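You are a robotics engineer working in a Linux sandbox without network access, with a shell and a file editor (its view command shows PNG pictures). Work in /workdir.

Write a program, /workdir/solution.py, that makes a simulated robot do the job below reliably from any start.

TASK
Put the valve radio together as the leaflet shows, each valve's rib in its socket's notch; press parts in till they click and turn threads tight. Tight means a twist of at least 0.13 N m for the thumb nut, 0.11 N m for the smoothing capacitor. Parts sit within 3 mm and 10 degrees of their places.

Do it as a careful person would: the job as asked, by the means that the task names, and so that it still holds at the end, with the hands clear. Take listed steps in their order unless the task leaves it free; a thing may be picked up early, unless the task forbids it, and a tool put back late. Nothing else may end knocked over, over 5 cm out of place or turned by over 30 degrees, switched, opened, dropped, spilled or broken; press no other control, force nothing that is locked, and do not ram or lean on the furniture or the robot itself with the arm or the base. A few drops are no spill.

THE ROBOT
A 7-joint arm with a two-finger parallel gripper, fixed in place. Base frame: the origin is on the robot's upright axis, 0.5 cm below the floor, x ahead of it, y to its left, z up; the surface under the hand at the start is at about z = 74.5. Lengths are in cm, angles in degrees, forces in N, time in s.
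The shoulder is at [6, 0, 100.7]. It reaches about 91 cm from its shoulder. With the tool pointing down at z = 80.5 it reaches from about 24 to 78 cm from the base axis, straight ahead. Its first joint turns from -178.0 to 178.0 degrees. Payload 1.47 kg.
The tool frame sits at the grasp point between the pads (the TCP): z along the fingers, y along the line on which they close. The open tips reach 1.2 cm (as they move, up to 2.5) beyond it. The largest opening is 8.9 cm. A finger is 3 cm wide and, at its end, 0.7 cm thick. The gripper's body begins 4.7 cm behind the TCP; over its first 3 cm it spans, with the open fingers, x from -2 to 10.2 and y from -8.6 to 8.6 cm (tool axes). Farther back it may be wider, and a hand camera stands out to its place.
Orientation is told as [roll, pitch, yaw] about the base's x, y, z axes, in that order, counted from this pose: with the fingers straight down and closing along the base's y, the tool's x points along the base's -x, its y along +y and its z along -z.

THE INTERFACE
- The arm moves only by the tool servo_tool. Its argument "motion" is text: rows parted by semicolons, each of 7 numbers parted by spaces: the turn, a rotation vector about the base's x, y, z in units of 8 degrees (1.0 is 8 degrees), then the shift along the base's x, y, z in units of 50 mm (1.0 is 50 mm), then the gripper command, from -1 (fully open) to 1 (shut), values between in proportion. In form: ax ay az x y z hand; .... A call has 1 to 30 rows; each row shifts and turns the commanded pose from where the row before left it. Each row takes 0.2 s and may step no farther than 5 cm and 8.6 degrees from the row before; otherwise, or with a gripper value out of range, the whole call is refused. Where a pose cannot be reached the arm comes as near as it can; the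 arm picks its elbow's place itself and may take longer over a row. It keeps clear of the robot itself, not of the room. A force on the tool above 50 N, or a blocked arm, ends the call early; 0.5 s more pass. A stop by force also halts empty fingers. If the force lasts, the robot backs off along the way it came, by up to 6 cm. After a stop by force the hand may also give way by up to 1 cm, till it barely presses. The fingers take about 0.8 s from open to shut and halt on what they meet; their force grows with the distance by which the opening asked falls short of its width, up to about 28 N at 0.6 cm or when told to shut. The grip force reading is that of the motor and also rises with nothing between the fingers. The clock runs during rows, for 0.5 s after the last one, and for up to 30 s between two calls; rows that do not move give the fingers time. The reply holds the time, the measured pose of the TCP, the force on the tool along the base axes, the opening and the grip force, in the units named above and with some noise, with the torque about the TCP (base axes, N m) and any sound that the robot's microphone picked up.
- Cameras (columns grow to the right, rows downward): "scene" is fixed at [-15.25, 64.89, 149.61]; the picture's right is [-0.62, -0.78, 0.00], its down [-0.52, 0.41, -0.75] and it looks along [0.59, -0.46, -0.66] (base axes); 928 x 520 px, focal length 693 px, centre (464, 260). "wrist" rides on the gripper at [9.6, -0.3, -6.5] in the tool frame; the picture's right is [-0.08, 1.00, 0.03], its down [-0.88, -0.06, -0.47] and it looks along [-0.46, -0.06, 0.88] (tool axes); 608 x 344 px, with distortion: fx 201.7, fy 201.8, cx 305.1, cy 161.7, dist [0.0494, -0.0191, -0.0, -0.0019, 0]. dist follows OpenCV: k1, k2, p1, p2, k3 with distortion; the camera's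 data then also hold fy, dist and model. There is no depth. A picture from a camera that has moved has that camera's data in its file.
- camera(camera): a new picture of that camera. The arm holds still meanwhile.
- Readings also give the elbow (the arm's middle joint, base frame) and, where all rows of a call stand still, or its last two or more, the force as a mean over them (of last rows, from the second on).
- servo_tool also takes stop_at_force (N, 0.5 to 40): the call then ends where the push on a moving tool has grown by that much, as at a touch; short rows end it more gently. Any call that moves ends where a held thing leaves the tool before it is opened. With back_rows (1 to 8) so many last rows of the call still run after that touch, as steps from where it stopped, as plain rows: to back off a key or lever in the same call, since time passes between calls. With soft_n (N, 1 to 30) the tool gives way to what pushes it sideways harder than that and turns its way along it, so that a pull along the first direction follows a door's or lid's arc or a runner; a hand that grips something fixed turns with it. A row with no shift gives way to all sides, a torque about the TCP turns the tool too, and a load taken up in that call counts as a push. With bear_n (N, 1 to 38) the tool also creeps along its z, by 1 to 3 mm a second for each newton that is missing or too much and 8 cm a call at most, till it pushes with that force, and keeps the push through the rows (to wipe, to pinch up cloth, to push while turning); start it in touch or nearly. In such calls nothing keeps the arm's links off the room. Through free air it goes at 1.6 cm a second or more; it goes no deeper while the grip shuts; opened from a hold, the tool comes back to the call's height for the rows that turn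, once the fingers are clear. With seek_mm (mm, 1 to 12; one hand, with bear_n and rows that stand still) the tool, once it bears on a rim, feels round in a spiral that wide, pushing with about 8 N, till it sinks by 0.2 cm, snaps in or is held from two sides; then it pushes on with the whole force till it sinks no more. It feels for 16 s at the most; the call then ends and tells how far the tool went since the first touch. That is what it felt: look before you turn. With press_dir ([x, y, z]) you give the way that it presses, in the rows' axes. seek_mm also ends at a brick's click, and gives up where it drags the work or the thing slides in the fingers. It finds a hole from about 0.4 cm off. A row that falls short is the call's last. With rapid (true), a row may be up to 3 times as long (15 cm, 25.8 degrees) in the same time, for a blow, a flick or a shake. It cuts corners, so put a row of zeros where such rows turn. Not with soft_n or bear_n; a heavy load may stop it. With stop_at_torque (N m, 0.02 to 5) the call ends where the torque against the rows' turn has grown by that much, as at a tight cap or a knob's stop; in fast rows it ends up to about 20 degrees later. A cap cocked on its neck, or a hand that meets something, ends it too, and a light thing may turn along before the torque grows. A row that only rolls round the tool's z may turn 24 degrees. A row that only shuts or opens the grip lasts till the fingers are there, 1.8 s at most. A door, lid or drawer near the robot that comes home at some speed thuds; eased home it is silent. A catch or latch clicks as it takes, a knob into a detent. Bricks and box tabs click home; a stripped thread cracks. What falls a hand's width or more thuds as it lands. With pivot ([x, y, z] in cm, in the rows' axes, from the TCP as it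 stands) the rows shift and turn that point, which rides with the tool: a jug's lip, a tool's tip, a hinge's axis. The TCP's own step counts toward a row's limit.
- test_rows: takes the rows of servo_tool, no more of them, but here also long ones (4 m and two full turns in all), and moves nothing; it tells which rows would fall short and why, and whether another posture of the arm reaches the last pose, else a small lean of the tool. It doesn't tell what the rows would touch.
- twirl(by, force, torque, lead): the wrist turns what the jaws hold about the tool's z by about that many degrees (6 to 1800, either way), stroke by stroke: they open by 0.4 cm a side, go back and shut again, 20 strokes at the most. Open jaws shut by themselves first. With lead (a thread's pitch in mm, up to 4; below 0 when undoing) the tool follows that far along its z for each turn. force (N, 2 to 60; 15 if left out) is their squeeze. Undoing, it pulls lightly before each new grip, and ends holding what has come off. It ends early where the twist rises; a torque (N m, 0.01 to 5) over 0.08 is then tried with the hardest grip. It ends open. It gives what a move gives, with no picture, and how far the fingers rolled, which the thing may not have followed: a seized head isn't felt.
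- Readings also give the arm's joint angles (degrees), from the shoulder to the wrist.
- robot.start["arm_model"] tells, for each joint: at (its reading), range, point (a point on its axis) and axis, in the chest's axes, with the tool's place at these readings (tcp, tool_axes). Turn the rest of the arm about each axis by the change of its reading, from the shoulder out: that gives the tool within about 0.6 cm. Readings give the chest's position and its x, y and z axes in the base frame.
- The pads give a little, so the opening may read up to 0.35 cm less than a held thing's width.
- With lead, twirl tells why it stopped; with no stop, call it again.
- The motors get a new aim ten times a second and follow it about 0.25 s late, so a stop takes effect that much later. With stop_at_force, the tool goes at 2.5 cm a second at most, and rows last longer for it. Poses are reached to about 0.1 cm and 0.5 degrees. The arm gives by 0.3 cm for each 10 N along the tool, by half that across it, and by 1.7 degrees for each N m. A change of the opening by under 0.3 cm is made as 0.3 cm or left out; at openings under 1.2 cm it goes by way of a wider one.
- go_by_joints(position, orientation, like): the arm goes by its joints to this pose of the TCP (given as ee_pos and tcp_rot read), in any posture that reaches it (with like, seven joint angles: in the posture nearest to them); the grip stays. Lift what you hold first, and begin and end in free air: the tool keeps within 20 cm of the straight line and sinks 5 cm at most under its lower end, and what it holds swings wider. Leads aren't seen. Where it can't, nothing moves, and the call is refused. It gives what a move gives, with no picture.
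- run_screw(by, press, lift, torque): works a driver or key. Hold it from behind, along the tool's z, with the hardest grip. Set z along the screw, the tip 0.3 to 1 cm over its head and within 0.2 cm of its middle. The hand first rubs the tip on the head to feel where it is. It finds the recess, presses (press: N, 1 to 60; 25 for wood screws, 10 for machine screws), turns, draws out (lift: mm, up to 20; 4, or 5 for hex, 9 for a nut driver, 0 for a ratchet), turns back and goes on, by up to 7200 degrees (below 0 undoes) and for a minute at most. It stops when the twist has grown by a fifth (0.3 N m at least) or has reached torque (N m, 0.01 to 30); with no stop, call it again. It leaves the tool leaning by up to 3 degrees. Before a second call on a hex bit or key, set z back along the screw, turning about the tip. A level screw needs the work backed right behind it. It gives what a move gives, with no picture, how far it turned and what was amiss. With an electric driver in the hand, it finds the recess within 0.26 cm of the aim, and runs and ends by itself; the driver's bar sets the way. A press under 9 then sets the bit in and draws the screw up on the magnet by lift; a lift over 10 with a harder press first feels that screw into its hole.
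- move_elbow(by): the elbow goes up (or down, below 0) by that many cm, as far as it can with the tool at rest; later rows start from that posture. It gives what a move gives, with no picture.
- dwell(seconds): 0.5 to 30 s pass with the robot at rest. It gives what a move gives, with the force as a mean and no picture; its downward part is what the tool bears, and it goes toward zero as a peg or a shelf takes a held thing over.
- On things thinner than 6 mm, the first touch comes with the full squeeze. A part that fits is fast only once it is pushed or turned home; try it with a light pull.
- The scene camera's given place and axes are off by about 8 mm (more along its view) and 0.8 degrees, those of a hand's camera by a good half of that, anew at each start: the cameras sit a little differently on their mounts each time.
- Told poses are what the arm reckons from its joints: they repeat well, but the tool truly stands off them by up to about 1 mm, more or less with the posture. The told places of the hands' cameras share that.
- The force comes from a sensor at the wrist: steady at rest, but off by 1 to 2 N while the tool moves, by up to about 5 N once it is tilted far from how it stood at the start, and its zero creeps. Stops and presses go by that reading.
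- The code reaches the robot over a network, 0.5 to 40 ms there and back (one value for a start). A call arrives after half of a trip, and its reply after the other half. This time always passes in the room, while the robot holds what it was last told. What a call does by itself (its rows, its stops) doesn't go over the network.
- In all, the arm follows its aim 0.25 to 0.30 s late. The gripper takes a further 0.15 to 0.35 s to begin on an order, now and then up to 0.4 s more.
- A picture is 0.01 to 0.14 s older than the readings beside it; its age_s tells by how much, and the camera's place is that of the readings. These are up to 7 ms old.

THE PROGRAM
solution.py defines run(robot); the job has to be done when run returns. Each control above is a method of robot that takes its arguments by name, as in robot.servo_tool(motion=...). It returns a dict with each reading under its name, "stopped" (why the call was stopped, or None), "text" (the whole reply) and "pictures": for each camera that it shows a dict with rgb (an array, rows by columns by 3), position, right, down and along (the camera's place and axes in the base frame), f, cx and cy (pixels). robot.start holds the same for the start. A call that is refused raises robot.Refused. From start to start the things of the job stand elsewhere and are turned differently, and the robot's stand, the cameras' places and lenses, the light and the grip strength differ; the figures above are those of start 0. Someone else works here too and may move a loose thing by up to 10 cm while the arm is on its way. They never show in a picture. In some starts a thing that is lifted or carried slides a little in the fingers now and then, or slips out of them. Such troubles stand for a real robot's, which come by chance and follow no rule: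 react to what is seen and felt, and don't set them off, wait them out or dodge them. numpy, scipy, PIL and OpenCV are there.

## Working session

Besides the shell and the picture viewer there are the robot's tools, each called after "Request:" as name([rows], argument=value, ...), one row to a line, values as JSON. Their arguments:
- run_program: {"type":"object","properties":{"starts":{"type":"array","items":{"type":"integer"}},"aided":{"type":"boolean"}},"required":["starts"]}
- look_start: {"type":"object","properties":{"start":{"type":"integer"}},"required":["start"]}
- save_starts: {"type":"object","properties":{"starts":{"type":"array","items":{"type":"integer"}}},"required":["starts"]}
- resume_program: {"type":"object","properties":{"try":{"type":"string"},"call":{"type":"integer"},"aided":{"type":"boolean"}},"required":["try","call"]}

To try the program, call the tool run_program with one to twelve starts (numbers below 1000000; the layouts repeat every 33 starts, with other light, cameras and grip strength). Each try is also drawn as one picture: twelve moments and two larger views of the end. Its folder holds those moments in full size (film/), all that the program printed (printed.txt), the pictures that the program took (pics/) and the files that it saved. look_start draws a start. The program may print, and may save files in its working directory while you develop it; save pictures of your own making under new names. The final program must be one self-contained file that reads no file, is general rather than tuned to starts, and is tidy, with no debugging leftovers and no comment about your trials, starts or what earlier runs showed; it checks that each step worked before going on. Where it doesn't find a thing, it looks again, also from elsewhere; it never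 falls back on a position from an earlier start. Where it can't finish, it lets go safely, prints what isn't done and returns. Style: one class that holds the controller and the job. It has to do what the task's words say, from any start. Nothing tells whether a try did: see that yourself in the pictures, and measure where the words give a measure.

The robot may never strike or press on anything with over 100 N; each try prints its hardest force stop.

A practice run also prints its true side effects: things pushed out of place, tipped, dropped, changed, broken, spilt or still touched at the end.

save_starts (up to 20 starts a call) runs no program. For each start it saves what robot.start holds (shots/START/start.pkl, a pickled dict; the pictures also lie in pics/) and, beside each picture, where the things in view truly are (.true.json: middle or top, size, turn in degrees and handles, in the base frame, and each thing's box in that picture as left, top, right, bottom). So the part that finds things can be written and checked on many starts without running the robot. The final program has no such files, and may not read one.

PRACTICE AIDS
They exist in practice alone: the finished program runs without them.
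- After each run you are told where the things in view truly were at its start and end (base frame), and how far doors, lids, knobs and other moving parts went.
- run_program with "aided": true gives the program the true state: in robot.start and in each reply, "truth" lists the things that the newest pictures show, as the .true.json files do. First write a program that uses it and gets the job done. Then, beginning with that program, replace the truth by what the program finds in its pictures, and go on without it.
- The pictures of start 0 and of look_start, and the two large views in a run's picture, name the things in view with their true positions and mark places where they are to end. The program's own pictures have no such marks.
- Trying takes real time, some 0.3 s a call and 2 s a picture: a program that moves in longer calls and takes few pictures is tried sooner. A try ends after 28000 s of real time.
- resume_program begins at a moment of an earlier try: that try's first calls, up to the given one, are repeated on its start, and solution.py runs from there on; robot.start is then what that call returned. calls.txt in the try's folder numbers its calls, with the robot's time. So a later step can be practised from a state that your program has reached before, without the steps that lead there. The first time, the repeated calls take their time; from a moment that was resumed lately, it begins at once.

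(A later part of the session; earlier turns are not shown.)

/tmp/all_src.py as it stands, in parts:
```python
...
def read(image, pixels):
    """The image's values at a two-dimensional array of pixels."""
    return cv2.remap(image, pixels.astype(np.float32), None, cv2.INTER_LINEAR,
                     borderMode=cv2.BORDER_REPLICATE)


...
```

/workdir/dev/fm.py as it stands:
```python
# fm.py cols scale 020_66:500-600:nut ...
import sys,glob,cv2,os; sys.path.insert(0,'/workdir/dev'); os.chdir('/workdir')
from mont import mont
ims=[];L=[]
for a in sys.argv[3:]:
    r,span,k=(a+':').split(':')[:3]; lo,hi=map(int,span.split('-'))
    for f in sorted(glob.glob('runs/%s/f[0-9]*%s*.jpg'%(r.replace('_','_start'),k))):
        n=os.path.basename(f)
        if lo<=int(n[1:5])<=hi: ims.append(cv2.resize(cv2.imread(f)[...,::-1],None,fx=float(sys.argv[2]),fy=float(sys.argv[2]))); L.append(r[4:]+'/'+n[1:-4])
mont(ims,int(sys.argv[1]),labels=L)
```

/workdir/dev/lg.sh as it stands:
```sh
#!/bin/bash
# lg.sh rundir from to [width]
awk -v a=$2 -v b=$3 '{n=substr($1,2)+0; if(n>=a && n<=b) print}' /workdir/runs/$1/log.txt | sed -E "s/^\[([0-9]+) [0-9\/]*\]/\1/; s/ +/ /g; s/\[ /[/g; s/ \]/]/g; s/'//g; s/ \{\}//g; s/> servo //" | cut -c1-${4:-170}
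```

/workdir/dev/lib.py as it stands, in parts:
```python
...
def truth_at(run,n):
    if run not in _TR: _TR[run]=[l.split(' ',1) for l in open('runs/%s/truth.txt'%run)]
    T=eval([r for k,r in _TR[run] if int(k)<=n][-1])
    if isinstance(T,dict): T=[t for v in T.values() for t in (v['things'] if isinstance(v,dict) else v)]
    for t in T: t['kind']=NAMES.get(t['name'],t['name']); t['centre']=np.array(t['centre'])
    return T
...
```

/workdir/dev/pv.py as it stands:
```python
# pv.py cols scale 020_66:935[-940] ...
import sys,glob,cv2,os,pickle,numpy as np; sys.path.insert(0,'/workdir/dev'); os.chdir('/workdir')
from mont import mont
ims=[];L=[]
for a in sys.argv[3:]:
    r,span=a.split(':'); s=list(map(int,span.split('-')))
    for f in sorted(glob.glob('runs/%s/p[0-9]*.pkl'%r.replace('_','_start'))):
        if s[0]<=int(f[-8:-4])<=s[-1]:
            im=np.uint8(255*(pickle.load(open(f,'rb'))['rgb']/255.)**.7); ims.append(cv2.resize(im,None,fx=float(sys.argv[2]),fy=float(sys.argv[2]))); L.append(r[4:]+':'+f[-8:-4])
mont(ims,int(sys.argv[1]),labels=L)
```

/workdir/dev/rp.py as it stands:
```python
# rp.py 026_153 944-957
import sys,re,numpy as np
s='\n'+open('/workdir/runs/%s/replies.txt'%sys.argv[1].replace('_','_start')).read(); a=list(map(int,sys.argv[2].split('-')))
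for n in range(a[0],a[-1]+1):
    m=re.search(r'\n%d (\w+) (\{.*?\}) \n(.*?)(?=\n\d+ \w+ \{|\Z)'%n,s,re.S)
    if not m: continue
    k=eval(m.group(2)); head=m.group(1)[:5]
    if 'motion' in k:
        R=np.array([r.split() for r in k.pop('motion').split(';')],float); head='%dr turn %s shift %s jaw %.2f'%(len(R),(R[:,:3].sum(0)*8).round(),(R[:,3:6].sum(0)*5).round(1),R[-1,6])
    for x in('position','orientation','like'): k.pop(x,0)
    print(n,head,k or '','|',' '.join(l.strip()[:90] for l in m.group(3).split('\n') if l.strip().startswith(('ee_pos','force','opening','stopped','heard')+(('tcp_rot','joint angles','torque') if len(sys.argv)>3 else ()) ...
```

Request:
run_program(starts=[239,240,241,242,243,244,245,246,247,248], aided=true)

```text
start 239: the program ran to its end; ended at 1976 s after 1100 calls; force stops 0; side effects: none; picture: runs/036_start239/film.png
truly, at the start (base frame, cm): radio chassis middle [29.8, 38.4, 79.8], turned -59.0 degrees; round shield middle [10.6, 77.5, 78.3], turned -64.0 degrees; round shield middle [32.4, 70.8, 78.3], turned -136.0 degrees; dial plate middle [52.7, 7.0, 76.4], turned 34.0 degrees; grey radio valve middle [41.5, 51.4, 76.3], turned -87.0 degrees; grey radio valve middle [-0.1, 68.8, 76.3], turned 3.0 degrees; red radio valve middle [11.5, 66.0, 76.4], turned 31.0 degrees; gold radio valve middle [10.7, 41.7, 76.6], turned -19.0 degrees; clear radio valve middle [21.5, 78.1, 76.7], turned -37.0 degrees; square coil can middle [45.5, 44.6, 76.5], turned 56.0 degrees; cream knob middle [22.5, 61.7, 75.9], turned 156.0 degrees; thumb nut middle [16.5, 33.7, 75.6], turned -107.0 degrees; square coil can middle [6.0, 57.1, 76.5], turned 0.0 degrees; cream knob middle [36.2, 61.9, 75.9], turned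 -130.0 degrees; thumb nut middle [31.8, 10.3, 75.6], turned -100.0 degrees; smoothing capacitor middle [50.2, 36.9, 76.4], turned -18.0 degrees
truly, at the end (base frame, cm): radio chassis middle [29.8, 38.4, 79.8], turned -59.0 degrees; round shield middle [31.6, 49.2, 82.4], turned 177.0 degrees; round shield middle [28.2, 54.8, 82.4], turned -95.0 degrees; dial plate middle [22.3, 38.7, 82.8], turned -59.0 degrees; grey radio valve middle [28.1, 54.8, 82.0], turned -63.0 degrees; grey radio valve middle [31.5, 49.1, 82.0], turned -62.0 degrees; red radio valve middle [34.9, 43.5, 82.6], turned -62.0 degrees; gold radio valve middle [38.2, 37.9, 83.0], turned -61.0 degrees; clear radio valve middle [36.8, 26.5, 83.5], turned -62.0 degrees; square coil can middle [24.3, 48.7, 82.2], turned 31.0 degrees; cream knob middle [18.7, 44.7, 84.2], turned 177.0 degrees; thumb nut middle [28.3, 28.4, 83.7], turned -11.0 degrees; square coil can middle [27.7, 43.1, 82.2], turned 121.0 degrees; cream knob middle [25.8, 32.7, 84.2], turned -169.0 degrees; thumb nut middle [16.2, 48.9, 83.7], turned -158.0 degrees; smoothing capacitor middle [31.0, 37.4, 82.6], turned 100.0 degrees
real 2378 cpu 109

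start 240: the program ran to its end; ended at 1713 s after 974 calls; force stops 0; side effects: none; picture: runs/036_start240/film.png
truly, at the start (base frame, cm): radio chassis middle [43.1, 5.9, 78.8], turned -92.0 degrees; round shield middle [37.8, 44.4, 77.4], turned 147.0 degrees; round shield middle [53.7, 49.6, 77.4], turned -169.0 degrees; dial plate middle [51.7, -33.1, 75.5], turned -164.0 degrees; grey radio valve middle [27.9, 14.6, 75.3], turned -101.0 degrees; grey radio valve middle [46.4, 39.9, 75.3], turned 14.0 degrees; red radio valve middle [68.3, 37.8, 75.4], turned 95.0 degrees; gold radio valve middle [59.3, 30.3, 75.7], turned -179.0 degrees; clear radio valve middle [59.3, 19.4, 75.8], turned -97.0 degrees; square coil can middle [50.5, 29.5, 75.5], turned -4.0 degrees; cream knob middle [31.7, 27.5, 75.0], turned 15.0 degrees; thumb nut middle [29.6, -9.6, 74.6], turned -118.0 degrees; square coil can middle [38.7, 30.1, 75.5], turned -147.0 degrees; cream knob middle [31.5, 34.5, 75.0], turned -124.0 degrees; thumb nut middle [40.8, -42.1, 74.6], turned -75.0 degrees; smoothing capacitor middle [29.2, -20.0, 75.4], turned -79.0 degrees
truly, at the end (base frame, cm): radio chassis middle [43.0, 5.9, 78.8], turned -92.0 degrees; round shield middle [50.4, 20.5, 81.4], turned 115.0 degrees; round shield middle [50.2, 14.0, 81.4], turned -161.0 degrees; dial plate middle [36.9, 10.1, 81.8], turned -92.0 degrees; red radio valve middle [50.0, 7.5, 81.6], turned -94.0 degrees; gold radio valve middle [49.8, 1.0, 82.0], turned -89.0 degrees; clear radio valve middle [42.7, -7.7, 82.5], turned -95.0 degrees; square coil can middle [43.9, 17.4, 81.2], turned 88.0 degrees; cream knob middle [37.0, 17.0, 83.2], turned -136.0 degrees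; thumb nut middle [36.5, -1.7, 82.7], turned 3.0 degrees; square coil can middle [43.7, 10.9, 81.2], turned -2.0 degrees; cream knob middle [36.7, 3.2, 83.2], turned -176.0 degrees; thumb nut middle [37.2, 21.9, 82.7], turned -15.0 degrees; smoothing capacitor middle [43.5, 4.4, 81.6], turned 80.0 degrees; voltage link middle [43.4, -1.3, 79.9], turned 88.0 degrees; cartridge fuse middle [36.0, -7.7, 79.4], turned -92.0 degrees
real 2086 cpu 91

start 241: the program ran to its end; ended at 2105 s after 1163 calls; force stops 0; side effects: none; picture: runs/036_start241/film.png
truly, at the start (base frame, cm): radio chassis middle [49.3, -29.0, 79.5], turned -128.0 degrees; round shield middle [46.4, -9.9, 78.1], turned -48.0 degrees; round shield middle [72.5, -5.1, 78.1], turned 165.0 degrees; dial plate middle [27.6, -60.4, 76.4], turned -30.0 degrees; grey radio valve middle [59.8, -5.5, 76.2], turned 67.0 degrees; grey radio valve middle [75.9, -10.8, 76.1], turned 151.0 degrees; red radio valve middle [78.8, 9.8, 76.3], turned 42.0 degrees; gold radio valve middle [70.5, -26.8, 76.5], turned -110.0 degrees; clear radio valve middle [87.8, -12.8, 76.6], turned 109.0 degrees; square coil can middle [66.4, -11.8, 76.4], turned -178.0 degrees; cream knob middle [81.3, -0.3, 75.9], turned 8.0 degrees; thumb nut middle [28.4, -49.7, 75.5], turned -38.0 degrees; square coil can middle [64.5, -0.8, 76.4], turned 157.0 degrees; cream knob middle [74.1, 2.2, 75.9], turned 76.0 degrees; thumb nut middle [33.2, -26.8, 75.5], turned 168.0 degrees; smoothing capacitor middle [29.3, -30.7, 76.3], turned 117.0 degrees
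truly, at the end (base frame, cm): radio chassis middle [49.4, -29.0, 79.5], turned -128.0 degrees; round shield middle [63.2, -22.0, 81.9], turned -116.0 degrees; round shield middle [59.3, -26.8, 81.9], turned 158.0 degrees; dial plate middle [47.1, -22.3, 82.3], turned -128.0 degrees; grey radio valve middle [63.1, -21.9, 81.6], turned -131.0 degrees; red radio valve middle [55.6, -31.6, 82.1], turned -130.0 degrees; gold radio valve middle [51.8, -36.5, 82.4], turned -133.0 degrees; clear radio valve middle [41.5, -39.1, 82.9], turned -130.0 degrees; square coil can middle [56.5, -20.6, 81.7], turned 53.0 degrees; cream knob middle [43.0, -27.5, 83.6], turned -80.0 degrees; thumb nut middle [53.9, -13.5, 83.1], turned -83.0 degrees; square coil can middle [52.7, -25.5, 81.7], turned 52.0 degrees; cream knob middle [51.0, -17.1, 83.6], turned 9.0 degrees; thumb nut middle [40.2, -31.1, 83.1], turned -172.0 degrees; smoothing capacitor middle [48.9, -30.3, 82.1], turned -114.0 degrees; voltage link middle [45.6, -34.6, 80.5], turned 52.0 degrees
real 2595 cpu 123

start 242: the program ran to its end; ended at 2236 s after 1198 calls; force stops 0; side effects: none; picture: runs/036_start242/film.png
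truly, at the start (base frame, cm): radio chassis middle [37.7, 18.6, 79.4], turned -88.0 degrees; round shield middle [43.6, 66.0, 78.1], turned 137.0 degrees; round shield middle [29.3, 62.6, 78.1], turned -81.0 degrees; dial plate middle [41.6, -22.5, 76.4], turned 17.0 degrees; grey radio valve middle [54.7, 33.1, 77.7], turned -38.0 degrees; grey radio valve middle [63.1, 46.3, 76.1], turned 96.0 degrees; red radio valve middle [58.6, 39.8, 76.2], turned 71.0 degrees; gold radio valve middle [55.2, 61.7, 76.4], turned 130.0 degrees; clear radio valve middle [42.6, 41.6, 76.5], turned -83.0 degrees; square coil can middle [49.7, 50.8, 76.3], turned -169.0 degrees; cream knob middle [33.7, -15.4, 75.8], turned -95.0 degrees; thumb nut middle [34.0, 42.7, 75.5], turned -92.0 degrees; square coil can middle [39.6, 54.3, 76.3], turned -92.0 degrees; cream knob middle [32.1, -7.4, 75.8], turned -2.0 degrees; thumb nut middle [34.9, 52.3, 75.5], turned 109.0 degrees; smoothing capacitor middle [56.2, 21.6, 76.2], turned 87.0 degrees
truly, at the end (base frame, cm): radio chassis middle [37.7, 18.7, 79.4], turned -88.0 degrees; round shield middle [44.0, 26.8, 81.9], turned -129.0 degrees; round shield middle [43.7, 32.9, 81.9], turned -69.0 degrees; dial plate middle [31.7, 22.3, 82.2], turned -88.0 degrees; red radio valve middle [44.2, 20.6, 82.0], turned -89.0 degrees; gold radio valve middle [44.4, 14.4, 82.4], turned -94.0 degrees; clear radio valve middle [38.2, 5.8, 82.9], turned -87.0 degrees; square coil can middle [37.8, 29.6, 81.7], turned -88.0 degrees; cream knob middle [31.9, 15.8, 83.6], turned -62.0 degrees; square coil can middle [38.0, 23.5, 81.7], turned 2.0 degrees; cream knob middle [31.4, 28.8, 83.6], turned 50.0 degrees; thumb nut middle [32.1,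 11.2, 83.0], turned -45.0 degrees; smoothing capacitor middle [38.3, 17.3, 82.0], turned -175.0 degrees; voltage link middle [38.5, 12.0, 80.4], turned -88.0 degrees; cartridge fuse middle [31.9, 5.6, 80.0], turned -88.0 degrees; parts block middle [44.4, -5.5, 76.1], turned -87.0 degrees
real 2745 cpu 122

start 243: the program ran to its end; ended at 2114 s after 1162 calls; force stops 0; side effects: none; picture: runs/036_start243/film.png
truly, at the start (base frame, cm): radio chassis middle [37.8, -1.7, 79.1], turned -93.0 degrees; round shield middle [49.1, 32.1, 77.8], turned -161.0 degrees; round shield middle [68.9, 18.1, 77.8], turned -33.0 degrees; dial plate middle [36.6, -40.8, 76.0], turned -13.0 degrees; grey radio valve middle [54.0, 21.0, 75.7], turned -36.0 degrees; grey radio valve middle [37.9, 32.7, 75.7], turned 0.0 degrees; red radio valve middle [63.1, 21.6, 75.9], turned -10.0 degrees; gold radio valve middle [41.6, 22.3, 76.1], turned 11.0 degrees; clear radio valve middle [60.8, 11.9, 76.1], turned -7.0 degrees; square coil can middle [46.0, 39.4, 76.0], turned 158.0 degrees; cream knob middle [42.8, 30.0, 75.4], turned -15.0 degrees; thumb nut middle [32.9, 20.5, 75.1], turned 174.0 degrees; square coil can middle [64.1, 38.2, 76.0], turned -127.0 degrees; cream knob middle [60.5, -22.7, 75.4], turned 90.0 degrees; thumb nut middle [61.4, -8.3, 75.1], turned 131.0 degrees; smoothing capacitor middle [57.7, 0.5, 75.9], turned -95.0 degrees
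truly, at the end (base frame, cm): radio chassis middle [37.8, -1.7, 79.1], turned -93.0 degrees; round shield middle [45.0, 6.1, 81.7], turned 177.0 degrees; round shield middle [45.4, 12.3, 81.7], turned -6.0 degrees; dial plate middle [31.9, 2.5, 82.1], turned -93.0 degrees; red radio valve middle [44.6, -0.3, 81.9], turned -92.0 degrees; gold radio valve middle [44.3, -6.7, 82.3], turned -91.0 degrees; clear radio valve middle [37.0, -15.1, 82.7], turned -92.0 degrees; square coil can middle [38.9, 9.6, 81.5], turned 177.0 degrees; cream knob middle [31.5, -4.2, 83.5], turned -67.0 degrees; thumb nut middle [31.2, -9.0, 82.9], turned -158.0 degrees; square coil can middle [38.6, 3.2, 81.5], turned 87.0 degrees; cream knob middle [32.2, 9.3, 83.5], turned 177.0 degrees; thumb nut middle [32.5, 14.1, 82.9], turned 19.0 degrees; smoothing capacitor middle [38.2, -3.2, 81.9], turned 97.0 degrees; voltage link middle [37.9, -8.7, 80.2], turned 87.0 degrees; cartridge fuse middle [30.5, -14.9, 79.7], turned 87.0 degrees
real 2603 cpu 114

start 244: the program ran to its end; ended at 1890 s after 1078 calls; force stops 0; side effects: none; picture: runs/036_start244/film.png
truly, at the start (base frame, cm): radio chassis middle [42.2, 11.2, 79.2], turned -94.0 degrees; round shield middle [50.6, 32.9, 77.8], turned -51.0 degrees; round shield middle [43.3, 49.9, 77.8], turned 141.0 degrees; dial plate middle [43.0, -28.2, 75.9], turned 1.0 degrees; grey radio valve middle [52.8, 42.4, 75.8], turned -165.0 degrees; grey radio valve middle [62.8, 14.7, 75.8], turned 100.0 degrees; red radio valve middle [71.4, 32.2, 75.9], turned -88.0 degrees; gold radio valve middle [66.7, 54.6, 76.1], turned -35.0 degrees; clear radio valve middle [62.5, 25.2, 76.2], turned -18.0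 degrees; square coil can middle [62.5, 39.8, 76.0], turned -159.0 degrees; cream knob middle [54.7, 52.9, 75.4], turned -122.0 degrees; thumb nut middle [28.1, 10.8, 75.1], turned 73.0 degrees; square coil can middle [34.9, 34.6, 76.0], turned -38.0 degrees; cream knob middle [46.9, 57.9, 75.4], turned 81.0 degrees; thumb nut middle [41.6, -40.4, 75.1], turned 163.0 degrees; smoothing capacitor middle [56.1, -9.2, 75.9], turned 48.0 degrees
truly, at the end (base frame, cm): radio chassis middle [42.2, 11.3, 79.2], turned -94.0 degrees; round shield middle [49.9, 25.2, 81.7], turned -64.0 degrees; round shield middle [49.5, 18.9, 81.7], turned 120.0 degrees; dial plate middle [36.4, 15.6, 82.1], turned -94.0 degrees; grey radio valve middle [49.9, 25.2, 81.4], turned -97.0 degrees; red radio valve middle [49.1, 12.6, 81.9], turned -95.0 degrees; gold radio valve middle [48.6, 6.2, 82.3], turned -95.0 degrees; clear radio valve middle [41.3, -2.0, 82.8], turned -93.0 degrees; square coil can middle [43.1, 16.2, 81.5], turned 86.0 degrees; cream knob middle [36.8, 22.4, 83.5], turned -76.0 degrees; thumb nut middle [35.5, 4.2, 82.9], turned 49.0 degrees; square coil can middle [43.5, 22.5, 81.5], turned 176.0 degrees; cream knob middle [35.9, 8.9, 83.5], turned 6.0 degrees; thumb nut middle [37.2, 27.1, 82.9], turned 65.0 degrees; smoothing capacitor middle [42.6, 9.8, 81.9], turned -15.0 degrees; voltage link middle [42.2, 4.3, 80.2], turned -95.0 degrees
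real 2332 cpu 98

start 245: the program ran to its end; ended at 2084 s after 1151 calls; force stops 0; side effects: none; picture: runs/036_start245/film.png
truly, at the start (base frame, cm): radio chassis middle [46.5, 21.2, 79.0], turned -67.0 degrees; round shield middle [25.9, 48.4, 77.7], turned -139.0 degrees; round shield middle [42.2, 46.4, 77.7], turned -157.0 degrees; dial plate middle [68.7, -7.6, 76.1], turned 47.0 degrees; grey radio valve middle [26.8, 25.0, 75.8], turned 108.0 degrees; grey radio valve middle [60.0, 30.3, 75.8], turned 176.0 degrees; red radio valve middle [28.7, 40.4, 75.9], turned -167.0 degrees; gold radio valve middle [14.1, 50.6, 76.1], turned 64.0 degrees; clear radio valve middle [17.5, 42.9, 76.2], turned 63.0 degrees; square coil can middle [22.0, 37.4, 76.0], turned 30.0 degrees; cream knob middle [51.0, -6.7, 75.5], turned 23.0 degrees; thumb nut middle [54.6, -13.2, 75.2], turned -95.0 degrees; square coil can middle [50.0, 63.6, 76.0], turned 44.0 degrees; cream knob middle [31.6, 59.8, 75.5], turned 108.0 degrees; thumb nut middle [38.9, 58.4, 75.2], turned 104.0 degrees; smoothing capacitor middle [76.3, 9.9, 75.9], turned -70.0 degrees
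truly, at the end (base frame, cm): radio chassis middle [46.5, 21.2, 79.0], turned -67.0 degrees; round shield middle [49.3, 30.8, 81.5], turned -165.0 degrees; round shield middle [47.0, 36.4, 81.5], turned -167.0 degrees; dial plate middle [39.7, 22.4, 81.8], turned -67.0 degrees; red radio valve middle [51.7, 25.3, 81.6], turned -66.0 degrees; gold radio valve middle [54.1, 19.8, 81.9], turned -70.0 degrees; clear radio valve middle [51.5, 9.7, 82.4], turned -66.0 degrees; square coil can middle [42.7, 31.3, 81.3], turned 24.0 degrees; cream knob middle [37.2, 28.3, 83.1], turned 64.0 degrees; square coil can middle [45.1, 25.7, 81.3], turned 23.0 degrees; cream knob middle [42.2, 16.5, 83.1], turned 62.0 degrees; thumb nut middle [44.0, 12.4, 82.6], turned -134.0 degrees; smoothing capacitor middle [47.5, 20.2, 81.6], turned 94.0 degrees; voltage link middle [49.6, 15.4, 80.0], turned -67.0 degrees; cartridge fuse middle [45.9, 7.1, 79.6], turned 113.0 degrees; parts block middle [62.0, 0.5, 75.8], turned -51.0 degrees
real 2569 cpu 141

start 246: the program ran to its end; ended at 1861 s after 1031 calls; force stops 0; side effects: none; picture: runs/036_start246/film.png
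truly, at the start (base frame, cm): radio chassis middle [44.4, 21.3, 78.7], turned -76.0 degrees; round shield middle [54.8, 49.8, 77.3], turned 3.0 degrees; round shield middle [33.8, 58.5, 77.3], turned -174.0 degrees; dial plate middle [48.5, -13.7, 75.5], turned 18.0 degrees; grey radio valve middle [56.6, 42.0, 75.4], turned 8.0 degrees; grey radio valve middle [59.9, 33.7, 75.3], turned 2.0 degrees; red radio valve middle [39.9, 52.5, 75.5], turned 123.0 degrees; gold radio valve middle [30.2, 42.9, 75.7], turned 175.0 degrees; clear radio valve middle [45.9, 46.0, 75.8], turned 89.0 degrees; square coil can middle [27.5, 68.0, 75.6], turned -77.0 degrees; cream knob middle [43.7, -3.7, 75.0], turned -59.0 degrees; thumb nut middle [61.4, 56.9, 74.7], turned -60.0 degrees; square coil can middle [27.8, 57.3, 75.6], turned 87.0 degrees; cream knob middle [37.5, 44.4, 75.0], turned 117.0 degrees; thumb nut middle [35.1, -3.5, 74.7], turned -102.0 degrees; smoothing capacitor middle [59.3, 23.6, 75.5], turned -88.0 degrees
truly, at the end (base frame, cm): radio chassis middle [44.4, 21.3, 78.7], turned -76.0 degrees; round shield middle [47.3, 36.6, 81.2], turned 47.0 degrees; round shield middle [48.8, 30.6, 81.2], turned 172.0 degrees; dial plate middle [37.5, 23.5, 81.5], turned -76.0 degrees; grey radio valve middle [48.7, 30.6, 80.8], turned -72.0 degrees; red radio valve middle [50.3, 24.6, 81.3], turned -75.0 degrees; gold radio valve middle [51.9, 18.6, 81.7], turned -76.0 degrees; clear radio valve middle [47.6, 8.7, 82.2], turned -75.0 degrees; square coil can middle [43.6, 26.1, 81.0], turned -166.0 degrees; cream knob middle [36.0, 29.9, 82.9], turned -36.0 degrees; thumb nut middle [40.4, 12.6, 82.4], turned -170.0 degrees; square coil can middle [42.1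, 32.1, 81.0], turned -166.0 degrees; cream knob middle [39.2, 17.1, 82.9], turned 61.0 degrees; thumb nut middle [34.8, 34.4, 82.4], turned -9.0 degrees; smoothing capacitor middle [45.2, 20.1, 81.4], turned -28.0 degrees; voltage link middle [46.5, 14.8, 79.7], turned -76.0 degrees
real 2358 cpu 100

start 247: the program ran to its end; ended at 2007 s after 1127 calls; force stops 0; side effects: none; picture: runs/036_start247/film.png
truly, at the start (base frame, cm): radio chassis middle [42.9, 3.3, 78.0], turned -102.0 degrees; round shield middle [64.1, 25.9, 76.6], turned -100.0 degrees; round shield middle [38.3, 49.6, 76.6], turned 32.0 degrees; dial plate middle [47.2, -41.7, 74.8], turned -13.0 degrees; grey radio valve middle [60.0, 13.6, 74.6], turned -147.0 degrees; grey radio valve middle [76.7, 16.3, 74.6], turned -91.0 degrees; red radio valve middle [45.6, 28.0, 74.7], turned -18.0 degrees; gold radio valve middle [29.6, 6.2, 74.9], turned -10.0 degrees; clear radio valve middle [54.8, 26.3, 75.0], turned 6.0 degrees; square coil can middle [51.1, 37.4, 74.8], turned -19.0 degrees; cream knob middle [27.3, -14.2, 74.3], turned 74.0 degrees; thumb nut middle [58.5, 34.1, 73.9], turned 29.0 degrees; square coil can middle [63.5, 42.5, 74.8], turned -6.0 degrees; cream knob middle [54.6, -9.6, 74.3], turned -146.0 degrees; thumb nut middle [42.8, 34.5, 73.9], turned 176.0 degrees; smoothing capacitor middle [52.7, -21.6, 74.7], turned -114.0 degrees
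truly, at the end (base frame, cm): radio chassis middle [42.9, 3.3, 78.0], turned -102.0 degrees; round shield middle [52.4, 15.8, 80.5], turned -82.0 degrees; round shield middle [51.0, 9.8, 80.5], turned -11.0 degrees; dial plate middle [37.8, 8.3, 80.8], turned -102.0 degrees; grey radio valve middle [52.3, 15.9, 80.1], turned -103.0 degrees; grey radio valve middle [50.9, 9.7, 80.1], turned -101.0 degrees; red radio valve middle [49.7, 3.6, 80.6], turned -103.0 degrees; gold radio valve middle [48.4, -2.5, 81.0], turned -104.0 degrees; clear radio valve middle [40.1, -9.5, 81.5], turned -101.0 degrees; square coil can middle [45.7, 14.1, 80.3], turned -12.0 degrees; cream knob middle [39.1, 14.9, 82.2], turned 113.0 degrees; thumb nut middle [35.4, -2.7, 81.7], turned -63.0 degrees; square coil can middle [44.4, 8.0, 80.3], turned 78.0 degrees; cream knob middle [36.3, 1.9, 82.2], turned 131.0 degrees; thumb nut middle [40.1, 19.5, 81.7], turned 115.0 degrees; smoothing capacitor middle [43.0, 1.8, 80.7], turned -175.0 degrees
real 2387 cpu 109

start 248: the program ran to its end; ended at 1833 s after 1052 calls; force stops 0; side effects: none; picture: runs/036_start248/film.png
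truly, at the start (base frame, cm): radio chassis middle [33.1, 33.1, 77.7], turned -55.0 degrees; round shield middle [4.1, 69.5, 76.4], turned -154.0 degrees; round shield middle [0.8, 57.4, 76.4], turned 144.0 degrees; dial plate middle [58.3, 8.4, 74.6], turned 36.0 degrees; grey radio valve middle [27.1, 63.2, 74.3], turned -131.0 degrees; grey radio valve middle [35.9, 64.1, 74.3], turned -116.0 degrees; red radio valve middle [17.1, 57.8, 74.5], turned -105.0 degrees; gold radio valve middle [41.5, 50.4, 74.7], turned -177.0 degrees; clear radio valve middle [35.6, 76.6, 74.8], turned 100.0 degrees; square coil can middle [16.4, 71.1, 74.6], turned 114.0 degrees; cream knob middle [9.2, 46.3, 74.1], turned 55.0 degrees; thumb nut middle [50.6, 39.8, 73.7], turned 100.0 degrees; square coil can middle [16.6, 49.8, 74.6], turned 127.0 degrees; cream knob middle [11.6, 55.5, 74.1], turned 100.0 degrees; thumb nut middle [54.0, -4.5, 73.7], turned -174.0 degrees; smoothing capacitor middle [64.7, 27.8, 74.5], turned 121.0 degrees
truly, at the end (base frame, cm): radio chassis middle [33.1, 33.1, 77.7], turned -55.0 degrees; round shield middle [34.1, 43.4, 80.3], turned 132.0 degrees; round shield middle [30.5, 48.6, 80.3], turned 69.0 degrees; dial plate middle [25.9, 33.0, 80.6], turned -55.0 degrees; grey radio valve middle [33.9, 43.4, 79.9], turned -58.0 degrees; grey radio valve middle [30.4, 48.5, 79.9], turned -56.0 degrees; red radio valve middle [37.5, 38.3, 80.4], turned -56.0 degrees; gold radio valve middle [41.1, 33.2, 80.8], turned -56.0 degrees; clear radio valve middle [40.6, 22.4, 81.3], turned -58.0 degrees; square coil can middle [30.7, 37.4, 80.0], turned 125.0 degrees; cream knob middle [22.2, 38.3, 82.0], turned 20.0 degrees; thumb nut middle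 [32.4, 23.6, 81.4], turned -80.0 degrees; square coil can middle [27.2, 42.5, 80.0], turned 125.0 degrees; cream knob middle [29.7, 27.4, 82.0], turned 4.0 degrees; thumb nut middle [19.5, 42.2, 81.4], turned 81.0 degrees; smoothing capacitor middle [34.3, 32.3, 80.4], turned 84.0 degrees
real 2217 cpu 99
```

```bash
cd /workdir; python3 dev/sum.py 036 2>&1 | cut -c1-360 | head -70; cat dev/sum.py; rm -f v/m.png; python3 dev/fm.py 6 0.8 034_234:985-1060:nut
```

```text
== 036_start239 17 done 
== 036_start240 17 done 
   107 TIGHT WAY 0.17 | 109 POSTURE
== 036_start241 17 done ['grey True 0.23', 'grey True 0.13', 'can True 0.13', 'dial True -0.17', 'nut True -0.14', 'nut True -0.17', 'knob True -0.17']
   214 SLID | 996 something is in the way of the nut <put_down>
== 036_start242 17 done 
   490 the held thing left the tool <put_down/travel>
== 036_start243 17 done 
   402 the held thing left the tool <travel> | 564 the held thing left the tool <put_down/travel> | 724 the held thing left the tool <put_down/travel>
== 036_start244 17 done 
   647 the capacitor has been moved <take> | 851 SLID | 862 REFUSED
== 036_start245 17 done 
   859 the held thing left the tool <travel> | 887 the held thing left the tool <take/lift_off> | 914 the dial's pointer was not seen <read_dial>
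== 036_start246 17 done 
== 036_start247 17 done 
== 036_start248 17 done ['grey True 0.17', 'can True 0.13', 'plug True 0.19', 'dial True -0.21', 'nut True -0.19', 'nut True -0.21', 'knob True -0.20', 'knob True -0.14']
import sys,re,glob
for pat in sys.argv[1:]:
  for d in sorted(glob.glob('/workdir/runs/%s*'%pat)):
    out=[];done=[]
    for l in open(d+'/log.txt'):
        m=re.match(r'\[(\d+) [\d/]+\] (.*)',l)
        if not m: continue
        n,t=m.groups()
        if t.startswith('TROUBLE dropped'): pass
        elif t.startswith('TROUBLE'):
            msg,tb=t[8:].rsplit(' [(',1); fs=re.findall(r"'(\w+)'",tb)
            msg=re.sub(r'a move was stopped: (stopped in row \d+: )?|; the commanded.*','',msg)
            out.append('%s %s <%s>'%(n,msg[:70],'/'.join([f for f in fs if f not in('mount','glide','make_ready','insert')][-3:])))
        elif t.startswith(('SLID','CRASH','forget','REFUSED','POSTURE','GIVE','TIGHT WAY')): out.append(n+' '+t[:7 if t[0] in 'RPCG' else 24].strip())
        elif t.startswith('DONE'):
            _,k,ok,left=t.split()[:4]; done.append((k,ok=='True' or k in('shield','dial'),float(left)))
    print('==',d.split('/')[-1],len(done),'done',['%s %s %.2f'%x for x in done if not x[1] or abs(x[2])>0.12] or '')
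    if out: print('   '+' | '.join(out))
```

View /workdir/v/m.png

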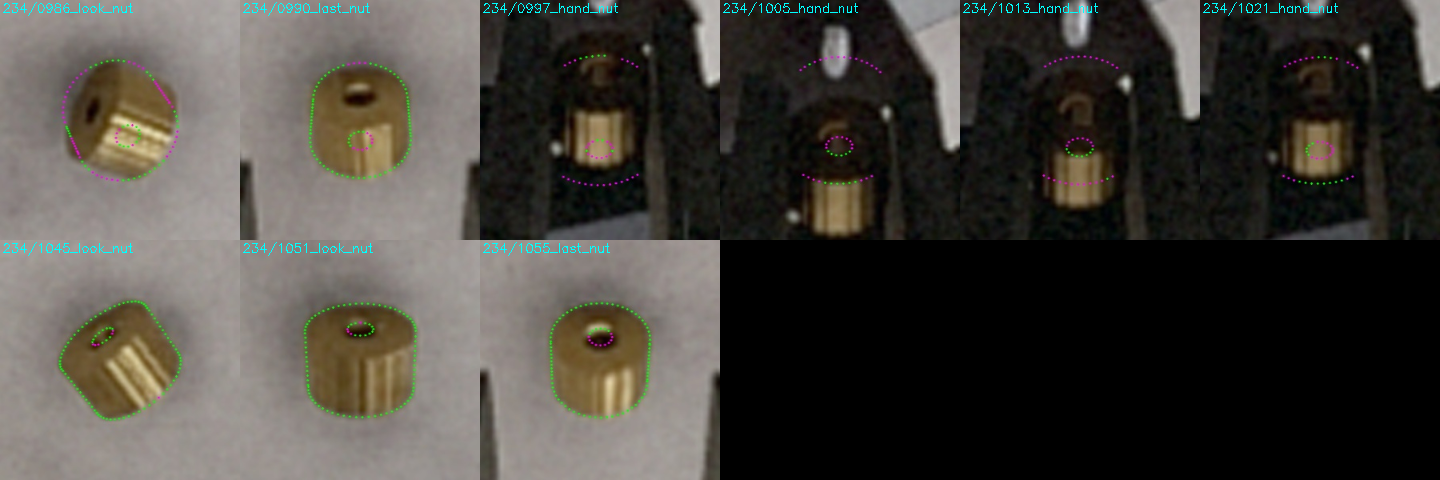

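```bash
cd /workdir && dev/lg.sh 034_start234 960 992 130 | grep -v '{'; echo; dev/lg.sh 036_start241 980 1040 150 | grep -v '{'; echo; dev/lg.sh 036_start245 845 960 130 | grep -v '{'
```

```text
962 look nut [(0.67, 0.79, 0)] [28.36 2.01 74.38] 
962 plan nut 9.15 lean 15.0 15.0 to [46.39 -31.54 73.88] 0.0
966 last look 0.87 [0.05 0.03]
972 put down -0.38
980 look nut [(0.62, 0.38, 0)] [44.86 -35.41 74.69] 
986 look nut [(0.55, 0.35, 0)] [44.82 -35.42 74.56] 
986 plan nut 2.38 lean 0.0 0.0 to [34.56 7.75 81.32] 0.0
990 last look 0.74 [0.09 0.18]

980 DONE nut True -0.14
987 look nut [(0.53, 0.81, 0)] [33.27 -26.83 75.42] 
987 plan nut 5.42 lean 7.0 7.0 to [26.89 -44.05 75.01] 0.0
991 last look 0.96 [0.01 -0.01]
993 lift 0.0 1.8 6.42 6.42
996 TROUBLE something is in the way of the nut [(mount, 2047), (insert, 2020), (make_ready, 1892), (put_down, 1848)]
1003 chassis 0.46 0.78 [-0.04 -0.] -0.13
1012 stock nut 0.84 [29.25 -43.88 75.36] 0.0
1018 look nut [(0.7, 0.8, 0)] [29.14 -43.84 75.47] 
1018 plan nut 1.62 lean 0.0 0.0 to [40.24 -31.23 82.62] 0.0
1022 last look 0.88 [0.03 -0.01]
1024 lift 0.0 1.8 0.0 0.0
1029 in hand nut 0.41 0.15 [0.03 -0. 0.19] [0. 3.83 -0.]
1029 chassis 0.45 0.74 [-0.04 0.06] 0.02
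1031 LEFT nut 0.04 of 0.9

850 look dial [(0.64, 0.67, 0)] [68.59 -7.64 76.] 
850 pointer -0.75 0.91 [0.13, 0.68, 0.67]
850 plan dial 0.66 lean 0.0 0.0 to [39.69 22.34 81.53] 0.0
854 last look 0.77 [-0.11 -0.11]
856 lift 0.0 1.8 0.0 0.0
859 TROUBLE a move was stopped: stopped in row 13: the held thing left the tool; the commanded pose is now the measured one [(moun
865 chassis 0.59 0.82 [-0.04 0.] 0.03
874 stock dial 0.6 [46.95 -4.65 75.15] 9.33
880 look dial [(-1.0, 0.54, 9)] [46.99 -4.63 75.12] 
880 pointer 0.55 0.01 [0.63, 0.42, 0.5]
880 plan dial 28.53 lean 6.75 6.75 to [29.05 41.17 76.62] 9.42
884 last look 0.4 [0.02 0.08]
886 lift 6.0 6.0 7.31 1.34
887 TROUBLE a move was stopped: stopped in row 3: the held thing left the tool; the commanded pose is now the measured one [(mount
893 chassis 0.61 0.83 [0.05 -0.01] -0.04
908 look dial [(0.39, 0.45, 9)] [45.9 -7.39 74.7] 
908 stock dial 0.45 [45.9 -7.39 74.7] 9.3
914 look dial [(-1.0, 0.37, 9)] [46.15 -7.18 74.73] 
914 pointer 1.35 0.01 [0.41, 0.52, 0.5]
914 TROUBLE the dials pointer was not seen [(mount, 2047), (insert, 2020), (make_ready, 1876), (read_dial, 1515)]
919 chassis 0.53 0.77 [0. 0.05] -0.16
925 look dial [(0.36, 0.62, 9)] [47.28 -6.27 75.] 
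925 pointer -0.85 0.02 [0.58, 0.6, 0.59]
925 plan dial 11.42 lean 9.37 0.0 to [39.7 22.4 81.52] 0.0
929 last look 0.67 [0.07 0.03]
931 lift 9.0 4.0 8.0 0.0
937 in hand dial 0.83 0.86 [-0.04 0.01 0.02] [-0.01 -0.35 0.06]
937 chassis 0.33 0.75 [-0.03 -0.04] 0.03
939 LEFT dial -0.09 of 1.9
947 top at -0.04
948 DONE dial False -0.04
954 look rest [(0.64, 0.43, 0)] [68.42 -7.35 75.17] 
```

```bash
cd /workdir && rm -f v/m.png; python3 dev/pv.py 3 0.85 036_245:854-884 036_245:1100-1151 ; python3 - <<'E'
exec(open('/workdir/dev/lib.py').read())
for n in (850,880,925,1150): print(n,[(t['centre'],t['yaw'],t['tilt']) for t in truth_at('036_start245',n) if t['kind']=='dial'])
E
python3 dev/rp.py 036_245 856-860 x | cut -c1-250; grep -h pointer runs/03[346]_*/log.txt | awk '{print $5}' | sort -n | tr '\n' ' '
```

```text
850 [(array([68.7, -7.6, 76.1]), 47.0, 0)]
880 [(array([47.1, -4.6, 75.2]), 42.0, 170)]
925 [(array([47.3, -6.2, 75.1]), 38.0, 170)]
1150 [(array([39.7, 22.4, 81.8]), -67.0, 180)]
856 1r turn [0. 0. 0.] shift [0. 0. 0.] jaw 1.00  | ee_pos: [68.6, -7.64, 77.88] tcp_rot: [0.2, 0.2, -132.8] force: [1.1, 0.1, 0.2] torque: [0.04, 0.18, -0.03] opening: 4.49 joint angles: [-7.7, 43.5, 0.9, 86.0, -0.8, 50.3, -53.7]
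857 3r turn [0. 0. 0.] shift [0. 0. 3.] jaw 1.00  | ee_pos: [68.65, -7.63, 80.85] tcp_rot: [0.2, 0.2, -132.8] force: [1.1, 0.0, -0.5] torque: [0.01, 0.18, -0.03] opening: 4.49 joint angles: [-7.7, 40.9, 1.0, 85.2, -0.8, 53.7, -53.7]
858 19r turn [   0.    0. -114.] shift [-28.9  30.    7.1] jaw 1.00  | ee_pos: [48.64, 11.95, 91.92] tcp_rot: [0.1, 0.4, 153.2] force: [1.1, 0.0, 0.5] torque: [0.03, 0.18, -0.03] opening: 0.29 joint angles: [11.0, -2.0, 4.8, 127.6, -0.2, 54.2, 42.7] 
859 3r turn [0. 0. 0.] shift [0. 0. 0.] jaw 1.00  | ee_pos: [48.65, 11.96, 91.94] tcp_rot: [0.0, 0.3, 153.3] force: [1.1, 0.0, 0.2] torque: [0.03, 0.18, -0.04] opening: 0.0 joint angles: [11.0, -2.0, 4.8, 127.5, -0.1, 54.3, 42.5]
860 3r turn [0. 0. 0.] shift [0. 0. 0.] jaw 1.00  | ee_pos: [48.65, 11.96, 91.94] tcp_rot: [0.0, 0.3, 153.3] force: [1.1, -0.2, 0.4] torque: [0.06, 0.18, -0.04] opening: 0.0 joint angles: [11.0, -2.0, 4.8, 127.5, -0.1, 54.3, 42.5]
dial's 0.01 0.01 0.02 0.59 0.61 0.68 0.69 0.75 0.88 0.91 0.92 1.04 1.27 1.27 1.28 1.29 1.36 1.37 1.4 1.52 1.61 1.65 
```

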